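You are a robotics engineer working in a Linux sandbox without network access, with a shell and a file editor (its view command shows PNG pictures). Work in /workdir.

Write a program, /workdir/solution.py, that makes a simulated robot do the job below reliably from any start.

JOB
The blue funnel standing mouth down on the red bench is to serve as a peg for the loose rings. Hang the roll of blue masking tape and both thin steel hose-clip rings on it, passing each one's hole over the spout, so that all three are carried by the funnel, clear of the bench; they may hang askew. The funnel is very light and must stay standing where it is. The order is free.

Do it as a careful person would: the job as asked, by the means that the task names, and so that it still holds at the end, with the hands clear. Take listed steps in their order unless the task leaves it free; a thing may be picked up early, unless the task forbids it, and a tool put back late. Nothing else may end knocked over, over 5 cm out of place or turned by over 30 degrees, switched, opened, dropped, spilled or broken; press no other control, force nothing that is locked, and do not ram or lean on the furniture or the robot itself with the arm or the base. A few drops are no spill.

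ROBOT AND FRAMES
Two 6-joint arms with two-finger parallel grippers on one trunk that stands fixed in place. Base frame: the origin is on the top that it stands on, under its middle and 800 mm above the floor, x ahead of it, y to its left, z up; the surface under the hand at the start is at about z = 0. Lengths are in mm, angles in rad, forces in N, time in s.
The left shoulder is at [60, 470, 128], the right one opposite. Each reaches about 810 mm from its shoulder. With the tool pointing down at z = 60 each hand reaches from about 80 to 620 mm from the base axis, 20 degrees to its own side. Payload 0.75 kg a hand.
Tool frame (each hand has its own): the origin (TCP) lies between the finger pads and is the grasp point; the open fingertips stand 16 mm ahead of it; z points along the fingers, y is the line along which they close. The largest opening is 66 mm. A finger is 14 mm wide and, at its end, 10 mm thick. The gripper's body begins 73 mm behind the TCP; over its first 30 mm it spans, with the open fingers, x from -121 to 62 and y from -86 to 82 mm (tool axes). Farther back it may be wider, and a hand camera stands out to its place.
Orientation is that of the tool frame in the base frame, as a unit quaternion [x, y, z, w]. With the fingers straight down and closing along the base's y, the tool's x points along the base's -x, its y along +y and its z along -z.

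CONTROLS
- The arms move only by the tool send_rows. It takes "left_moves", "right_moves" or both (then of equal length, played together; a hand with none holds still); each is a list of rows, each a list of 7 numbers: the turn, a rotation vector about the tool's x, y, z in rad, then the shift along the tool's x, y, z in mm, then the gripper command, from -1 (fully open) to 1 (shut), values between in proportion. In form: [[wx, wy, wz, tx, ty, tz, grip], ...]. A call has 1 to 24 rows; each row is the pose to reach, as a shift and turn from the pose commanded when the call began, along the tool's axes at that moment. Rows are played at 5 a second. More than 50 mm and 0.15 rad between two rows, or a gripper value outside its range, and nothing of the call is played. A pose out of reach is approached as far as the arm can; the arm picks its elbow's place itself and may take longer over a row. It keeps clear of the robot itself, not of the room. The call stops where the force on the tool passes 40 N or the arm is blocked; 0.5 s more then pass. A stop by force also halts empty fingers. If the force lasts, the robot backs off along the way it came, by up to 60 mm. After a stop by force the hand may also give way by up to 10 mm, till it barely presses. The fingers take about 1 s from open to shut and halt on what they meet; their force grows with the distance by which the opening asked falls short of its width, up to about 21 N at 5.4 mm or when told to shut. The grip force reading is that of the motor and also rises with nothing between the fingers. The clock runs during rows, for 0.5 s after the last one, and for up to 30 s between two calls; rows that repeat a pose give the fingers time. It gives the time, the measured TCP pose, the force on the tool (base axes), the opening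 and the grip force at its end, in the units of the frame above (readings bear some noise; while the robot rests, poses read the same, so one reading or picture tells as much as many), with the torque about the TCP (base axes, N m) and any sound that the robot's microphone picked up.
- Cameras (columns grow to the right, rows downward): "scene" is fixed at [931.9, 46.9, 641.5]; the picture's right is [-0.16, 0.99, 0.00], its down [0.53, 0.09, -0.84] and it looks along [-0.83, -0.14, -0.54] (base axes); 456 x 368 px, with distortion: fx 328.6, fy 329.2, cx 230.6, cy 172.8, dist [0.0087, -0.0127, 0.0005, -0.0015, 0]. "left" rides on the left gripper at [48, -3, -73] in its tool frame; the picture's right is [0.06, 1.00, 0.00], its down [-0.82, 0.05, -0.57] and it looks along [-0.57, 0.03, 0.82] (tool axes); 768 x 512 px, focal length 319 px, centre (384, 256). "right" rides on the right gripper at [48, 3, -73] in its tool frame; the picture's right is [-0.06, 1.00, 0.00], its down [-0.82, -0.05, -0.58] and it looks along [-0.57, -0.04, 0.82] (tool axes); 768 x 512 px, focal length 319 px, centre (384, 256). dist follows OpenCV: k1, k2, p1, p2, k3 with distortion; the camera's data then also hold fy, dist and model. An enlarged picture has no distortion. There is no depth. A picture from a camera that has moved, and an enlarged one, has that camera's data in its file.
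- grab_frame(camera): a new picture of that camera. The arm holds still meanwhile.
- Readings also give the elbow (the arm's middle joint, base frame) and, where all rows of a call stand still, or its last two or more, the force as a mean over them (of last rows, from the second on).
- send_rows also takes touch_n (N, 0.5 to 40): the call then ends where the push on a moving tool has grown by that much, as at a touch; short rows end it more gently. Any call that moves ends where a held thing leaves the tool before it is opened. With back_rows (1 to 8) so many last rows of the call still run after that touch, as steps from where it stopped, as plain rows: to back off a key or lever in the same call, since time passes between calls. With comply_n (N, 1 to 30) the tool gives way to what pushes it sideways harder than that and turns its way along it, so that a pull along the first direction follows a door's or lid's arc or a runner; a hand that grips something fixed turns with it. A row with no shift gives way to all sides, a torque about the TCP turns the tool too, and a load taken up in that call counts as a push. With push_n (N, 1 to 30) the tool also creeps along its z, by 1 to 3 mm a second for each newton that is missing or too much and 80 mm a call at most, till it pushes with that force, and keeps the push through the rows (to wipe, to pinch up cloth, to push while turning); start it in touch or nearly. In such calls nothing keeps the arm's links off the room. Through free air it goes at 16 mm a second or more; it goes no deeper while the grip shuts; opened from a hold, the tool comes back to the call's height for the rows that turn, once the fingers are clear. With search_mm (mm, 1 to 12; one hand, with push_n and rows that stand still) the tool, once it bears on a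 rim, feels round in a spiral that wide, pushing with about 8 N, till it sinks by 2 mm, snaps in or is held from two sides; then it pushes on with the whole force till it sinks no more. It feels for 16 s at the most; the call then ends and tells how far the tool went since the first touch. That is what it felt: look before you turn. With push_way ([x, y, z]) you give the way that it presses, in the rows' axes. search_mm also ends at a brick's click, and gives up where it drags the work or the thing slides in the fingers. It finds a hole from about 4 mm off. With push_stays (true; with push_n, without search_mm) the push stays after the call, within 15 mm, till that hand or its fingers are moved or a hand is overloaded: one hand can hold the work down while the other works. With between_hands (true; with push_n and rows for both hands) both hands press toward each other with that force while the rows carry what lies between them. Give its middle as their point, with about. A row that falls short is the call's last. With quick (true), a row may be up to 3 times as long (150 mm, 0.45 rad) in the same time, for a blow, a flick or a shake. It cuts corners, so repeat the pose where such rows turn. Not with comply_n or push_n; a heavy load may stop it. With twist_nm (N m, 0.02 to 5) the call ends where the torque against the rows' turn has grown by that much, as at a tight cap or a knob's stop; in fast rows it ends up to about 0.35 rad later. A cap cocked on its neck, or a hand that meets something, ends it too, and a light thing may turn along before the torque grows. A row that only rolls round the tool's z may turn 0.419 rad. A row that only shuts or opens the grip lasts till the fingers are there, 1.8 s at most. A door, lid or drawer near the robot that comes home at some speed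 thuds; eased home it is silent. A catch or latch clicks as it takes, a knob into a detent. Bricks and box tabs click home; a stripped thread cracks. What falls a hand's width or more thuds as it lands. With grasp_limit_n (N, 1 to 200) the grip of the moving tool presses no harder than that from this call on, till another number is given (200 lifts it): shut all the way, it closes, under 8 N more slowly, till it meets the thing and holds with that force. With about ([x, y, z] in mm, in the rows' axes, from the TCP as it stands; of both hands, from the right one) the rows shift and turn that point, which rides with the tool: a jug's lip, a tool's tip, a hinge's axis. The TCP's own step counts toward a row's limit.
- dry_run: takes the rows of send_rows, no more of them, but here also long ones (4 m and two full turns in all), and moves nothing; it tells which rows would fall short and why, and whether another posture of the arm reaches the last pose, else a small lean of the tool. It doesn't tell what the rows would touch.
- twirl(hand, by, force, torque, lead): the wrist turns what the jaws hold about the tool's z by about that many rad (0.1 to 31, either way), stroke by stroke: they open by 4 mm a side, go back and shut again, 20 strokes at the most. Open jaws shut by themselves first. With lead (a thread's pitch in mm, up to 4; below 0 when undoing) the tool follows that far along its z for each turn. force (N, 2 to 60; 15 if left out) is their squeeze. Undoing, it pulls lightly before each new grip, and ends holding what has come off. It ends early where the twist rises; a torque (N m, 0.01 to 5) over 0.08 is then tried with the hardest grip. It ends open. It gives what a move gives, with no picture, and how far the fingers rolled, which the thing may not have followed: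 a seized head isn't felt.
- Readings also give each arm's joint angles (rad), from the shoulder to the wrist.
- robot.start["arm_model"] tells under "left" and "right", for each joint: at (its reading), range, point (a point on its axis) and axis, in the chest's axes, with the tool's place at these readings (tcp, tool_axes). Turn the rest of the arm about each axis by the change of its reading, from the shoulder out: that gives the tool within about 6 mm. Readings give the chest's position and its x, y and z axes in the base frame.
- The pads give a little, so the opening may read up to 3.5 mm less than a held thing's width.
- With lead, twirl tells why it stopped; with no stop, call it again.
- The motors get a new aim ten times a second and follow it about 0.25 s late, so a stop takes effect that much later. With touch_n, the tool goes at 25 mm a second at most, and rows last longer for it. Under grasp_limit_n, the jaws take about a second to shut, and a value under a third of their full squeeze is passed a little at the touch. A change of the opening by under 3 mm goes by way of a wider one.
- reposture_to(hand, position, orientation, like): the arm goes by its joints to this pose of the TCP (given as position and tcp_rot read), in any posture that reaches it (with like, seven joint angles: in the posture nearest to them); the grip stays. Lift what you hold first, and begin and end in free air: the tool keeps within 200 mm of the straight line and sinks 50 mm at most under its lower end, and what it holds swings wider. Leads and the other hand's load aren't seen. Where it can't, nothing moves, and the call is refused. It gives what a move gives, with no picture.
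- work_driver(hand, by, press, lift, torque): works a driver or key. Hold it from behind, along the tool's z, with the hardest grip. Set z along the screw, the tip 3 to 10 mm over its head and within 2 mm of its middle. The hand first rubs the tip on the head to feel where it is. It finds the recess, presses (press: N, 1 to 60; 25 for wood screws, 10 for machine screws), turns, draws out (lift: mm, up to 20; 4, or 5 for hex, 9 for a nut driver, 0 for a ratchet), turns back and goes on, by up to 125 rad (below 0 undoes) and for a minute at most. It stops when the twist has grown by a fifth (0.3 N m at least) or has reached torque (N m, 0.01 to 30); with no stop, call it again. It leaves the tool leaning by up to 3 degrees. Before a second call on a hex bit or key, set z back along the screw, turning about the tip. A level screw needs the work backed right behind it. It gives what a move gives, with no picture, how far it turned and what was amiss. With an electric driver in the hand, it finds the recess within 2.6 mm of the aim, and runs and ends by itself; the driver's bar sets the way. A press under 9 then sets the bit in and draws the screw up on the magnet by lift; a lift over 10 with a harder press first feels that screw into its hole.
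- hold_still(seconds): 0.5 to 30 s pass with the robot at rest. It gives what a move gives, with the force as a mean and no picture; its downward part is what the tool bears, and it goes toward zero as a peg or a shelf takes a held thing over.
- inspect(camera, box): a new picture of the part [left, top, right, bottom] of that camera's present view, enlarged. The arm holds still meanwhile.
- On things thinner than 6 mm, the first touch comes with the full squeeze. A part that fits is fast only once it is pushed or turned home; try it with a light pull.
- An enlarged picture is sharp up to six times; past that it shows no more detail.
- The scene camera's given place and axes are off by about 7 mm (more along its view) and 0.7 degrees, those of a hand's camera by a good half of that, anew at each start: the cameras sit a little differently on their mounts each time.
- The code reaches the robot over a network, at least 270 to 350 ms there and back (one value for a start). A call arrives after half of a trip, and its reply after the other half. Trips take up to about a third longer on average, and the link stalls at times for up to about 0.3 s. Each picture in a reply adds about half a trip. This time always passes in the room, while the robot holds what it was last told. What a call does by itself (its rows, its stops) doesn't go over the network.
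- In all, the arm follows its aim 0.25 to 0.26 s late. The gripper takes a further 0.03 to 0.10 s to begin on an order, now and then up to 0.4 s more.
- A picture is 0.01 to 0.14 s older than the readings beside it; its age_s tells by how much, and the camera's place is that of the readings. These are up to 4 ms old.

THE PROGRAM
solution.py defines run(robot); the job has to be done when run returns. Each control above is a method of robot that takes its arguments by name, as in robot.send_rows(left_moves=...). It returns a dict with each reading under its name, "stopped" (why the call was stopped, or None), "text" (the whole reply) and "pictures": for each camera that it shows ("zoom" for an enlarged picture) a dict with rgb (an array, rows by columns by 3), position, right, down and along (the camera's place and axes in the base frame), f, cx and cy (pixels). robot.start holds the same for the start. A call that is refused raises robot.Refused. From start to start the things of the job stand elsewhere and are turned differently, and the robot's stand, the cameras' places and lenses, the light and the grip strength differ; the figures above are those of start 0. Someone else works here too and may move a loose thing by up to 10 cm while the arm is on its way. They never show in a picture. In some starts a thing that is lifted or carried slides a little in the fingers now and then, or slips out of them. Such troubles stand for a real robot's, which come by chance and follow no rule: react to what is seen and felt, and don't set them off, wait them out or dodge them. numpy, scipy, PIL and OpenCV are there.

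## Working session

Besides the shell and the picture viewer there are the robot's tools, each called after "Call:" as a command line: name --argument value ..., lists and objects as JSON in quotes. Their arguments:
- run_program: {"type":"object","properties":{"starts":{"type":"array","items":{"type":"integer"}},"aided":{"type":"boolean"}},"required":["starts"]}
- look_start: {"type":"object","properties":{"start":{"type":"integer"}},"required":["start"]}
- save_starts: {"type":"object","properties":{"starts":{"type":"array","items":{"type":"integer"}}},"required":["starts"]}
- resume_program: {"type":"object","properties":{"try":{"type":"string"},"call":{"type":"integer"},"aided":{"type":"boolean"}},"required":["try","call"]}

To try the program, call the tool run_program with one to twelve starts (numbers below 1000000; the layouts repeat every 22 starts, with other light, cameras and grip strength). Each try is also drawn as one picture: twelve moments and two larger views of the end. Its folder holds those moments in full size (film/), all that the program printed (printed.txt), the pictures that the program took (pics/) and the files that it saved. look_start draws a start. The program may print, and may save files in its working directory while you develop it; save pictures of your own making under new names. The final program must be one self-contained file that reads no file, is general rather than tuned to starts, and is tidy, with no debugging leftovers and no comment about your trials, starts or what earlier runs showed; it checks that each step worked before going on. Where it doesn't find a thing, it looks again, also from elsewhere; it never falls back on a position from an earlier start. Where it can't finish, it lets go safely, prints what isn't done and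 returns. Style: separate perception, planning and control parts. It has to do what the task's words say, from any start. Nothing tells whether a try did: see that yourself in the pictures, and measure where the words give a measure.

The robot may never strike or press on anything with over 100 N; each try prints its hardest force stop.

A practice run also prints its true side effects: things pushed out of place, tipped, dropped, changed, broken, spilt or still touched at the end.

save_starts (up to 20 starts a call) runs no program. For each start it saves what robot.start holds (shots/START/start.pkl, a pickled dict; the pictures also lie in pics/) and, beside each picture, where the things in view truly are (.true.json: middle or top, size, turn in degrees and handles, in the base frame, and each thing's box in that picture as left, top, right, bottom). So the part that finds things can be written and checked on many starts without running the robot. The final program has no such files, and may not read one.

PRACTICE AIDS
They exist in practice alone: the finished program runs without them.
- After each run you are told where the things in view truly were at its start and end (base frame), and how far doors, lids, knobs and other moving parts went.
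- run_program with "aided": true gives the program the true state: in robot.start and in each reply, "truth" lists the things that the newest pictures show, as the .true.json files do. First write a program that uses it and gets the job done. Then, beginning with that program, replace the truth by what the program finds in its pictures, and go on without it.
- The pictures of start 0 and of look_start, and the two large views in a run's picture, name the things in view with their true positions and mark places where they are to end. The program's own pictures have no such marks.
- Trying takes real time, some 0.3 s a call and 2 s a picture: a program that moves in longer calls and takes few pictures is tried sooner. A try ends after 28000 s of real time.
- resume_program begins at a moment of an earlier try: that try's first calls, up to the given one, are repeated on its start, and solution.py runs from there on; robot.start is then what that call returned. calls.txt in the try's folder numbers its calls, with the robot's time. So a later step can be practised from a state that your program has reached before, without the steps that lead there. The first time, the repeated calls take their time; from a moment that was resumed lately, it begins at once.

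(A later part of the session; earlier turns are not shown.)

```bash
cd /workdir; ls dev dev/parts; ls runs | tail -8; wc -l dev/parts/*.py; cat dev/build.sh
```

```text
dev:
build.sh
common.py
e1.py
e2.py
e3.py
e4.py
e5.py
e6.py
ed.py
ev.py
exp_base.py
exp_side.py
heldnew.py
holds.py
hook.py
hung.pkl
lib0.py
mi.py
mm.py
mont.py
mounts.pkl
parts
parts_017
parts_030
pfit.py
show.py
spouts.pkl
spouts2.pkl
spouts2a.pkl
summ.py
t1.py
t10.py
t11.py
t12.py
t13.py
t14.py
t15.py
t2.py
t20.py
t21.py
t22.py
t23.py
t24.py
t25.py
t26.py
t27.py
t28.py
t29.py
t2b.py
t3.py
t30.py
t31.py
t32.py
t4.py
t5.py
t5b.py
t6.py
t7.py
t8.py
t9.py
v1.py
v2.py
v3.py
v4.py
v5.py
x_byfunnel.py
x_chord.py
x_guard.py
x_lag.py
x_resumed.py

dev/parts:
10_basics.py
20_perception.py
25_finding.py
30_planning.py
40_control.py
50_job.py
031_start57
031_start58
031_start61
032_start44
032_start45
032_start49
032_start50
032_start58
  111 dev/parts/10_basics.py
  404 dev/parts/20_perception.py
  151 dev/parts/25_finding.py
  395 dev/parts/30_planning.py
  181 dev/parts/40_control.py
  443 dev/parts/50_job.py
 1685 total
#!/bin/sh
cd /workdir/dev
if [ "$1" = final ]; then cat parts/*.py > ../solution.py; else cat parts/*.py hook.py $1 > ../solution.py; fi
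python3 -m py_compile ../solution.py
```

```bash
cd /workdir; cat dev/parts/10_basics.py dev/parts/20_perception.py
```

```text
"""Hangs a roll of tape and two hose clips on the spout of an upturned funnel.

The file has five parts: geometry, perception, planning, control and the job.
Lengths are in mm and angles in rad, in the base frame unless said otherwise.
"""
import re
from copy import copy
from dataclasses import dataclass, replace
from functools import partial
from itertools import product
from operator import attrgetter, itemgetter
from typing import Callable

import cv2
import numpy as np
from scipy.optimize import least_squares
from scipy.spatial.transform import Rotation

# =============================================================================
# Geometry
# =============================================================================

UP = np.array([0.0, 0.0, 1.0])
FLAT = np.array([1.0, 1.0, 0.0])
TOOL_DOWN = np.diag([-1.0, 1.0, -1.0])
MAX_OPENING = 66.0
FINGERTIP = 16.0                     # how far the fingertips stand ahead of the TCP

# Round things are given as (radius, height) profiles, from the foot up.
FUNNEL = ((57.5, 0.0), (57.5, 6.0), (8.3, 71.5), (6.0, 125.0))
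SPOUT_TOP = 125.0
SPOUT_BORE = 4.4
TAPE_OUTER, TAPE_CORE, TAPE_INNER, TAPE_HEIGHT = 56.0, 40.8, 38.0, 25.0
CLIP_RADIUS, CLIP_HEIGHT = 20.4, 9.0     # of the band; the radius is that of its top edge's middle
HOUSING_RADIUS, HOUSING_BULGE = 25.0, 10.0   # of the screw housing's middle; how far it stands out


def unit(vector):
    return vector / np.linalg.norm(vector, axis=-1, keepdims=True)


def turn(rotvec):
    return Rotation.from_rotvec(rotvec).as_matrix()


def rotvec_of(matrix):
    return Rotation.from_matrix(matrix).as_rotvec()


def wrap(angle):
    return (angle + np.pi) % (2 * np.pi) - np.pi


def heading(angle):
    """Level unit vector(s) at this angle from the base's x."""
    return np.stack([np.cos(angle), np.sin(angle), np.zeros_like(angle)], -1)


def bearing(vector):
    return float(np.arctan2(vector[1], vector[0]))


def level_distance(a, b):
    return float(np.hypot(a[0] - b[0], a[1] - b[1]))


def angle_between(a, b):
    return float(np.arccos(np.clip(unit(a) @ unit(b), -1.0, 1.0)))


def turn_between(a, b):
    """The smallest rotation that takes direction a to direction b."""
    normal = np.cross(a, b)
    size = np.linalg.norm(normal)
    return turn(normal / size * np.arctan2(size, a @ b)) if size > 1e-9 else np.eye(3)


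def seat_height(radius):
    """The height at which a level ring with a hole of this radius rests on the funnel."""
    return float(np.interp(radius, [FUNNEL[2][0], FUNNEL[1][0]], [FUNNEL[2][1], FUNNEL[1][1]]))


@dataclass(frozen=True)
class Pose:
    """A place and an orientation; the columns of axes are the frame's x, y and z."""
    place: np.ndarray
    axes: np.ndarray

    def to_base(self, points):
        return self.place + np.asarray(points) @ self.axes.T

    def to_local(self, points):
        return (np.asarray(points) - self.place) @ self.axes

    def shifted(self, shift):
        return Pose(self.place + shift, self.axes)

    def __matmul__(self, other):
        return Pose(self.to_base(other.place), self.axes @ other.axes)

    def inverse(self):
        return Pose(-self.place @ self.axes, self.axes.T)


def upright(place):
    return Pose(np.asarray(place, float), np.eye(3))


def tool_axes(yaw, pitch=0.0, roll=0.0):
    """Fingers down with the camera facing along yaw; a positive pitch swings them that way."""
    return turn([0, 0, yaw]) @ turn([0, -pitch, 0]) @ turn([roll, 0, 0]) @ TOOL_DOWN


# =============================================================================
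# Perception
# =============================================================================

# Edges of a finger as its own hand's camera sees them: (x, y beyond the pad, z) in the tool frame.
FINGER_OUTLINE = np.array([[17.3, 22.0, -30.0], [8.3, 0.9, 16.0], [8.3, 0.0, 16.0],
                           [-1.7, 0.0, 16.0], [-26.5, 7.0, -52.0]])


class View:
    """A picture, its camera, and the colour channels that the things stand out in."""

    def __init__(self, picture):
        axes = [unit(np.asarray(picture[name], float)) for name in ("right", "down", "along")]
        self.camera = Pose(np.asarray(picture["position"], float), np.column_stack(axes))
        self.focal = np.array([picture["f"], picture.get("fy", picture["f"])], float)
        self.middle = np.array([picture["cx"], picture["cy"]], float) - 0.5
        self.size = np.array(picture["rgb"].shape[1::-1])
        self.colours = rgb = picture["rgb"].astype(np.float32)
        red, green, blue = cv2.split(rgb)
        self.channels = {"blue": (blue - red) / (blue + red + 30),
                         "red": (red - green) / (red + green + 20),
                         "paint": (red - green) / 100,
                         "light": np.log(green + 15),
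                         "pale": np.log((rgb.min(2) + 15) / (rgb.max(2) + 15)),
                         "free": np.ones_like(green)}

    def project(self, points):
        local = self.camera.to_local(points)
        return local[..., :2] / np.maximum(local[..., 2:], 1e-3) * self.focal + self.middle

    def scale_at(self, point):
        """Pixels per mm at this point."""
        return self.focal[0] / max(self.camera.to_local(point)[2], 1.0)

    def sample(self, channel, pixels):
        """Values at a 2-D array of pixels; NaN outside the picture and behind the fingers."""
        columns, rows = np.moveaxis(np.clip(pixels, -1e4, 1e4).astype(np.float32), -1, 0)
        values, free = (cv2.remap(self.channels[name], columns, rows, cv2.INTER_LINEAR)
                        for name in (channel, "free"))
        return np.where(free > 0.99, values, np.nan)

    def finger_wedges(self, tool, opening):
        """The corners of the part of the picture that each finger covers."""
        reach = 20.0 * self.focal[0]
        return [np.vstack([corners[1:4], corners[1] + reach * unit(corners[0] - corners[1]),
                           corners[3] + reach * unit(corners[4] - corners[3])])
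                for corners in (self.project(finger_outline(tool, opening, side)) for side in (-1, 1))]

    def mask_fingers(self, tool, opening):
        """Marks what the fingers cover as unseen."""
        for wedge in self.finger_wedges(tool, opening):
            hull = cv2.convexHull(wedge.round().astype(np.int32))
            cv2.fillConvexPoly(self.channels["free"], hull, 0.0)
            cv2.polylines(self.channels["free"], [hull], True, 0.0, int(self.focal[0] / 45) + 1)

    def hide_line(self, points, width):
        """Marks a closed line of this width (mm) as unseen."""
        cv2.polylines(self.channels["free"], [self.project(points).round().astype(np.int32)], True, 0.0,
                      int(width * self.scale_at(points[0])) + 1)

    def bench_point(self):
        """Where the part of the picture that no finger covers meets the bench."""
        ray = self.camera.axes @ [0.0, -0.3, 1.0]
        return self.camera.place - ray * self.camera.place[2] / min(ray[2], -0.3)

    def box_around(self, point, half_width):
        """The part of the picture, in its own proportions, that holds this much round a point."""
        half = np.minimum(half_width * self.scale_at(point) * self.size / self.size[1], self.size / 2)
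        middle = np.clip(self.project(point), half, self.size - half)
        return [int(v) for v in (*(middle - half), *(middle + half))]


def finger_outline(tool, opening, side):
    return tool.to_base((FINGER_OUTLINE + [0, opening / 2, 0]) * [1, side, 1])


@dataclass(eq=False)
class Sighting:
    """A round thing as fitted to a picture: its pose has the middle of its foot as origin."""
    pose: Pose
    support: float                   # share of its outline that the picture confirms
    housing: np.ndarray = None       # clips: the way from the middle to the screw housing

    @property
    def place(self):
        return self.pose.place

    @property
    def axis(self):
        return self.pose.axes[:, 2]


# ---- finding things on the bench --------------------------------------------

def plane_grid(middle, half_width, step):
    offsets = np.arange(-half_width, half_width + step / 2, step)
    x, y = np.meshgrid(middle[0] + offsets, middle[1] + offsets)
    return np.dstack([x, y, np.zeros_like(x)])


def annulus_mean(values, inner, outer):
    """Mean of the known values over an annulus round each cell, and the share that is known."""
    span = np.arange(-int(outer), int(outer) + 1)
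    radius = np.hypot(*np.meshgrid(span, span))
    kernel = ((radius >= inner) & (radius <= outer)).astype(np.float32)
    known, total = (cv2.filter2D(image.astype(np.float32), -1, kernel / kernel.sum(),
                                 borderType=cv2.BORDER_CONSTANT)
                    for image in (np.isfinite(values), np.nan_to_num(values)))
    return total / np.maximum(known, 0.05), known


def peaks(score, grid, least, apart, count):
    """The places of the highest scores, no two closer than apart."""
    score, found = score.copy(), []
    while len(found) < count and score.max() >= least:
        place = grid[np.unravel_index(score.argmax(), score.shape)]
        found.append(place)
        score[np.linalg.norm(grid - place, axis=-1) < apart] = -np.inf
    return found


# Annuli (inner radius, outer radius, height) that are blue (+) or not blue (-), with weights.
TAPE_PATTERN = ((43, 54, 25, 1.0), (0, 34, 25, -0.7), (62, 70, 25, -0.3))
FUNNEL_PATTERN = ((40, 54, 6, 0.5), (0, 30, 36, 0.5), (64, 76, 3, -0.8))


def blue_candidates(view, pattern, middle, half_width, step=2.5):
    grid = plane_grid(middle, half_width + 80, step)
    score = np.zeros(grid.shape[:2])
    for inner, outer, height, weight in pattern:
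        blue = np.clip(view.sample("blue", view.project(grid + height * UP)) / 0.12 - 0.3, 0, 1)
        mean, known = annulus_mean(blue, inner / step, outer / step)
        score += np.where(known > 0.35, weight * mean, -1.0)
    return peaks(score, grid, 0.45, 50, 4)


def moved(image, shift):
    """The image as sampled this many cells (x, y) away from each cell."""
    return np.roll(image, -np.round(shift[1::-1]).astype(int), (0, 1))


def clip_candidates(view, middle, half_width):
    """Places at the height of middle where a thin light or pale line runs round a clip-sized circle."""
    step = float(np.clip(1 / view.scale_at(middle), 0.35, 0.7))
    grid = plane_grid(middle, half_width + 25, step) + middle[2] * UP
    pixels = view.project(grid + CLIP_HEIGHT * UP)
    images = [cv2.GaussianBlur(view.sample(name, pixels), (0, 0), 0.7) for name in ("light", "pale")]
    gap = max(1.1, 1.5 / view.scale_at(middle)) / step
    score = np.zeros_like(images[0])
    ways = heading(np.arange(16) * np.pi / 16)
    for way in ways:
        ridge = np.fmax(*(image - np.maximum(moved(image, gap * way), moved(image, -gap * way))
                          for image in images))
        ridge = np.minimum(np.fmax(ridge / 0.25 - 0.1, 0), 1)
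        ridge = cv2.dilate(ridge, np.ones((int(1.5 / step) // 2 * 2 + 1,) * 2, np.uint8))
        score += moved(ridge, CLIP_RADIUS / step * way) + moved(ridge, -CLIP_RADIUS / step * way)
    return peaks(score / (2 * len(ways)), grid, 0.17, 15, 5)


# ---- fitting outlines -------------------------------------------------------

@dataclass
class Outline:
    """Points of a model's outline with their tangents, and how the outline shows."""
    points: np.ndarray
    tangents: np.ndarray
    rises: dict                      # per channel, the least change going outward; signed
    ridge: bool = False              # a thin line rather than a step


def circle(radius, height, angles):
    return radius * heading(angles) + height * UP, heading(angles + np.pi / 2)


def silhouette(profile, eye, spacing=3.0):
    """Points and tangents of a round solid's outline as seen from eye, in the solid's frame."""
    rim = [(0.0, profile[0][1]), *profile, (0.0, profile[-1][1])]
    distance, toward = np.hypot(eye[0], eye[1]) + 1e-6, bearing(eye)

    def faces_eye(a, b, angles):
        return ((b[1] - a[1]) * (distance * np.cos(angles - toward) - a[0])
                > (b[0] - a[0]) * (eye[2] - a[1]))

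    pieces = []
    for below, corner, above in zip(rim, rim[1:], rim[2:]):
        angles = np.linspace(0, 2 * np.pi, max(16, int(2 * np.pi * corner[0] / spacing)), endpoint=False)
        angles = angles[faces_eye(below, corner, angles) != faces_eye(corner, above, angles)]
        pieces.append(circle(*corner, angles))
    for (r0, z0), (r1, z1) in zip(profile, profile[1:]):
        cosine = (r0 + (r1 - r0) / (z1 - z0) * (eye[2] - z0)) / distance
        for sign in (-1, 1) if abs(cosine) < 1 else ():
            way = heading(toward + sign * np.arccos(cosine))
            foot, top = r0 * way + z0 * UP, r1 * way + z1 * UP
            shares = np.linspace(0, 1, int(np.linalg.norm(top - foot) / spacing) + 2)[1:-1, None]
            pieces.append((foot + shares * (top - foot), np.tile(unit(top - foot), (len(shares), 1))))
    return [np.vstack(part) for part in zip(*pieces)]


def full_turn(count):
    return np.linspace(0, 2 * np.pi, count, endpoint=False)


def funnel_silhouette(eye):
    """The part of the funnel's outline that does not have the funnel itself behind it."""
    points, tangents = silhouette(FUNNEL, eye, spacing=1.5)
    rim_radius, rim_height = FUNNEL[1]
    behind = eye + (points - eye) * (eye[2] - rim_height) / (eye[2] - points[:, 2:])
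    clear = (np.hypot(behind[:, 0], behind[:, 1]) > rim_radius - 0.1) | (points[:, 2] <= rim_height)
    return points[clear], tangents[clear]


def bore_outline(eye):
    """The edge of the spout's bore; seen aslant, its far side is lit and has no clear edge."""
    angles = full_turn(40)
    if angle_between(eye - SPOUT_TOP * UP, UP) > 0.2:
        angles = angles[np.cos(angles - bearing(eye)) > -0.35]
    return Outline(*circle(SPOUT_BORE, SPOUT_TOP, angles), {"light": 0.15})


def funnel_outlines(eye):
    points, tangents = funnel_silhouette(eye)
    return [Outline(points[::2], tangents[::2], {"blue": -0.15}), bore_outline(eye)]


def spout_outlines(eye):
    points, tangents = funnel_silhouette(eye)
    upper = points[:, 2] > SPOUT_TOP - 15
    return [bore_outline(eye), Outline(points[upper], tangents[upper], {"blue": -0.15})]


def tape_outlines(eye):
    return [Outline(*silhouette(((TAPE_OUTER, 0.0), (TAPE_OUTER, TAPE_HEIGHT)), eye), {"blue": -0.15}),
            Outline(*circle(TAPE_CORE, TAPE_HEIGHT, full_turn(90)), {"blue": 0.06})]


def clip_outlines(eye):
    return [Outline(*circle(CLIP_RADIUS, CLIP_HEIGHT, full_turn(90)), {"pale": 0.06, "light": 0.15}, ridge=True)]


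def hung_clip_outlines(eye):
    """Against the blue funnel only the band's top edge is pale; its sides mirror the blue."""
    return [Outline(*circle(CLIP_RADIUS, CLIP_HEIGHT, full_turn(90)), {"pale": 0.12}, ridge=True)]


def edge_response(profiles, rise, ridge=False, gap=4):
    """How much each position along each profile looks like an edge or a line; 1 is just enough."""
    before, after = (np.pad(part, pad, constant_values=np.nan) for part, pad in
                     ((profiles[:, :-gap], ((0, 0), (gap, 0))), (profiles[:, gap:], ((0, 0), (0, gap)))))
    return (profiles - np.maximum(before, after) if ridge else after - before) / rise


def best_offsets(response, offsets):
    """Per row: the offset in the middle of the strongest response near zero, and that response."""
    response = np.nan_to_num(response, nan=-1.0)
    nearness = 1 - 0.4 * (offsets / offsets[-1]) ** 2
    best = (response * nearness).argmax(1)
    strength = response[np.arange(len(best)), best]
    weights = np.clip(response - 0.6 * strength[:, None], 0, None)
    weights *= np.abs(np.arange(len(offsets)) - best[:, None]) <= 6
    return (weights @ offsets) / np.maximum(weights.sum(1), 1e-6), strength


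def match_outlines(view, pose, outlines, reach):
    """Searches reach mm to either side of the outlines; gives the model points, the normals
    and the pixels of what was found, and how many points were looked for in all."""
    matches, total = [], 0
    for outline in (outline for outline in outlines if len(outline.points)):
        points = pose.to_base(outline.points)
        scale = view.scale_at(points.mean(0))
        pixels = view.project(points)
        along = unit(view.project(pose.to_base(outline.points + 0.1 * outline.tangents)) - pixels)
        normals = along[:, ::-1] * [1, -1]
        inward = view.project(pose.to_base(outline.points * UP)) - pixels
        normals *= -np.sign((normals * inward).sum(1))[:, None]
        width = max(1.5, (0.9 if outline.ridge else 0.4) * scale)
        steps = int(4 * reach * scale / width) + 5
        offsets = np.arange(-steps, steps + 1) * width / 4
        probes = pixels[:, None] + offsets[:, None] * normals[:, None]
        lanes = [probes + side * width / 2 * along[:, None] for side in (-1, 0, 1)]
        responses = [edge_response(np.mean([view.sample(name, lane) for lane in lanes], 0), rise, outline.ridge)
                     for name, rise in outline.rises.items()]
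        shift, strength = best_offsets(np.max(responses, 0), offsets)
        found = strength > 1
        matches.append((outline.points[found], normals[found], (pixels + shift[:, None] * normals)[found]))
        total += len(points)
    return (*(np.vstack(part) for part in zip(*matches)), total)


def fit_outlines(view, outlines_from, guess, reaches, spread, tilt_spread, tolerance=0.35):
    """Fits a round model to the picture. The guess is trusted to within spread (mm, along its
    axes) and tilt_spread; each pass searches the next of reaches to either side of the outline."""
    pivot = outlines_from(guess.to_local(view.camera.place))[0].points.mean(0) * UP
    scale = view.scale_at(guess.to_base(pivot))
    tolerance = max(tolerance * scale, 0.6)
    prior = np.r_[np.broadcast_to(spread, 3), tilt_spread, tilt_spread]

    def posed(change):
        rotation = turn([change[3], change[4], 0.0])
        return guess @ Pose(change[:3] + pivot - rotation @ pivot, rotation)

    def misfit(change):
        return ((view.project(posed(change).to_base(points)) - targets) * normals).sum(1)

    def residuals(change, width):
        error = misfit(change) / width
        return np.r_[np.sign(error) * np.sqrt(np.log1p(error ** 2)), change / prior]

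    change = np.zeros(5)
    for reach in reaches:
        pose = posed(change)
        outlines = outlines_from(pose.to_local(view.camera.place))
        points, normals, targets, total = match_outlines(view, pose, outlines, reach)
        if len(points) < 8:
            return Sighting(pose, 0.0)
        width = max(tolerance / 2, reach * scale / 6)
        change = least_squares(residuals, change, args=(width,), x_scale=[1, 1, 1, 0.02, 0.02], max_nfev=25).x
    return Sighting(posed(change), float((np.abs(misfit(change)) < tolerance).sum() / total))


# ---- matching circles to edges of any colour --------------------------------

TAPE_CIRCLES = ((TAPE_OUTER, TAPE_HEIGHT), (TAPE_CORE, TAPE_HEIGHT), (TAPE_INNER, TAPE_HEIGHT), (TAPE_INNER, 0.0))
CLIP_CIRCLES = tuple(product((CLIP_RADIUS - 0.4, CLIP_RADIUS + 0.4), (CLIP_HEIGHT, 0.0)))


def edge_field(view, scale):
    """Per pixel, a vector at twice the angle that the edge there faces; it is longest on clear edges."""
    image = cv2.GaussianBlur(np.log(view.colours + 15), (0, 0), max(0.2 * scale, 0.6))
    slopes = (cv2.Sobel(image, -1, 1, 0) + 1j * cv2.Sobel(image, -1, 0, 1)) * scale / 8
    size = (np.abs(slopes) ** 2).sum(2)
    field = (slopes ** 2).sum(2) / (cv2.GaussianBlur(size, (0, 0), 0.8 * scale) + size + 0.08 ** 2)
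    return np.dstack([field.real, field.imag]) * view.channels["free"][..., None]


def posed_rings(frame, states):
    """Places and axes for states (x, y, z, swing, roll): turned about the frame's y and x, then shifted."""
    axes = frame.axes @ Rotation.from_euler("YX", states[:, 3:]).as_matrix()
    return frame.place + (axes @ states[:, :3, None])[..., 0], axes


def state_of(frame, ring):
    swing, roll, _ = Rotation.from_matrix(frame.axes.T @ ring.axes).as_euler("YXZ")
    return np.r_[frame.to_local(ring.place) @ turn([0, swing, 0]) @ turn([roll, 0, 0]), swing, roll]


def edge_scores(view, field, places, axes, circles):
    """For each of many poses of a ring, how well its circles run along edges."""
    points, tangents = (np.vstack(part) for part in zip(*(circle(*each, full_turn(36)) for each in circles)))
    here, ahead = (view.project(places[:, None] + local @ axes.swapaxes(1, 2))
                   for local in (points, points + tangents))
    facing = cv2.remap(field, here.astype(np.float32), None, cv2.INTER_LINEAR) @ [1, 1j]
    return -(facing * (unit(ahead - here) @ [1, -1j]) ** 2).real.mean(1)


def fit_circles(view, circles, frame, states, penalty):
    """The ring whose circles lie best on edges, from among the states and within their bounds."""
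    scale, bounds = view.scale_at(frame.place), (states.min(0), states.max(0))
    edges = edge_field(view, scale)
    steps = np.array(list(product((-1, 0, 1), repeat=5))) * [0.8, 1.2, 1.2, 0.05, 0.05]
    for blur, stride in ((0.8, 0.0), (0.6, 1.0), (0.4, 0.5), (0.2, 0.3)):
        if stride:
            states = np.unique(np.clip(np.vstack(states[:, None] + stride * steps), *bounds).round(3), axis=0)
        scores = edge_scores(view, cv2.GaussianBlur(edges, (0, 0), blur * scale), *posed_rings(frame, states), circles)
        best = np.argsort(penalty(states) - scores)[:25]
        states, scores = states[best], scores[best]
    places, axes = posed_rings(frame, states)
    return Sighting(Pose(places[0], axes[0]), scores[0])


# ---- the hand's own camera --------------------------------------------------

def mount_error(views, tool, opening):
    """How far a hand's camera sits from its given place (tool frame), from pictures of the
    open fingers over different parts of the bench; zero if the fingers do not stand out."""
    view = views[0]
    paint = np.max([other.channels["paint"] for other in views], 0)
    view.channels["fingers"] = np.clip(paint, 0.1, 0.7)
    points, tangents = [], []
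    for side in (-1, 1):
        corners = finger_outline(tool, opening, side)
        for start, end, share, count in ((1, 0, 0.45, 20), (2, 3, 0.9, 10), (3, 4, 0.4, 20)):
            run = corners[end] - corners[start]
            points.append(corners[start] + np.linspace(0.08, share, count)[:, None] * run)
            tangents.append(np.tile(unit(run) * side * (1 if start > end else -1), (count, 1)))
    points, tangents = np.vstack(points), np.vstack(tangents)

    def misfit(shift):
        return ((view.project(points - shift) - targets) * normals).sum(1)

    shift = np.zeros(3)
    for reach in (35, 12, 5):
        pixels = view.project(points - shift)
        normals = unit(view.project(points - shift + 0.1 * tangents) - pixels)[:, ::-1] * [1, -1]
        offsets = np.arange(-reach, reach + 0.1, 0.5)
        probes = (pixels[:, None] + offsets[:, None] * normals[:, None]).astype(np.float32)
        profiles = cv2.remap(view.channels["fingers"], probes[..., 0], probes[..., 1], cv2.INTER_LINEAR)
        moves, strength = best_offsets(edge_response(profiles, 0.15), offsets)
        targets = pixels + moves[:, None] * normals
        shift = least_squares(lambda s: misfit(s) * (strength > 1), shift, loss="cauchy", f_scale=reach / 6).x
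    agreed = (np.abs(misfit(shift)) < 1.5) & (strength > 1)
    return shift @ tool.axes if agreed.mean() > 0.7 else np.zeros(3)
```

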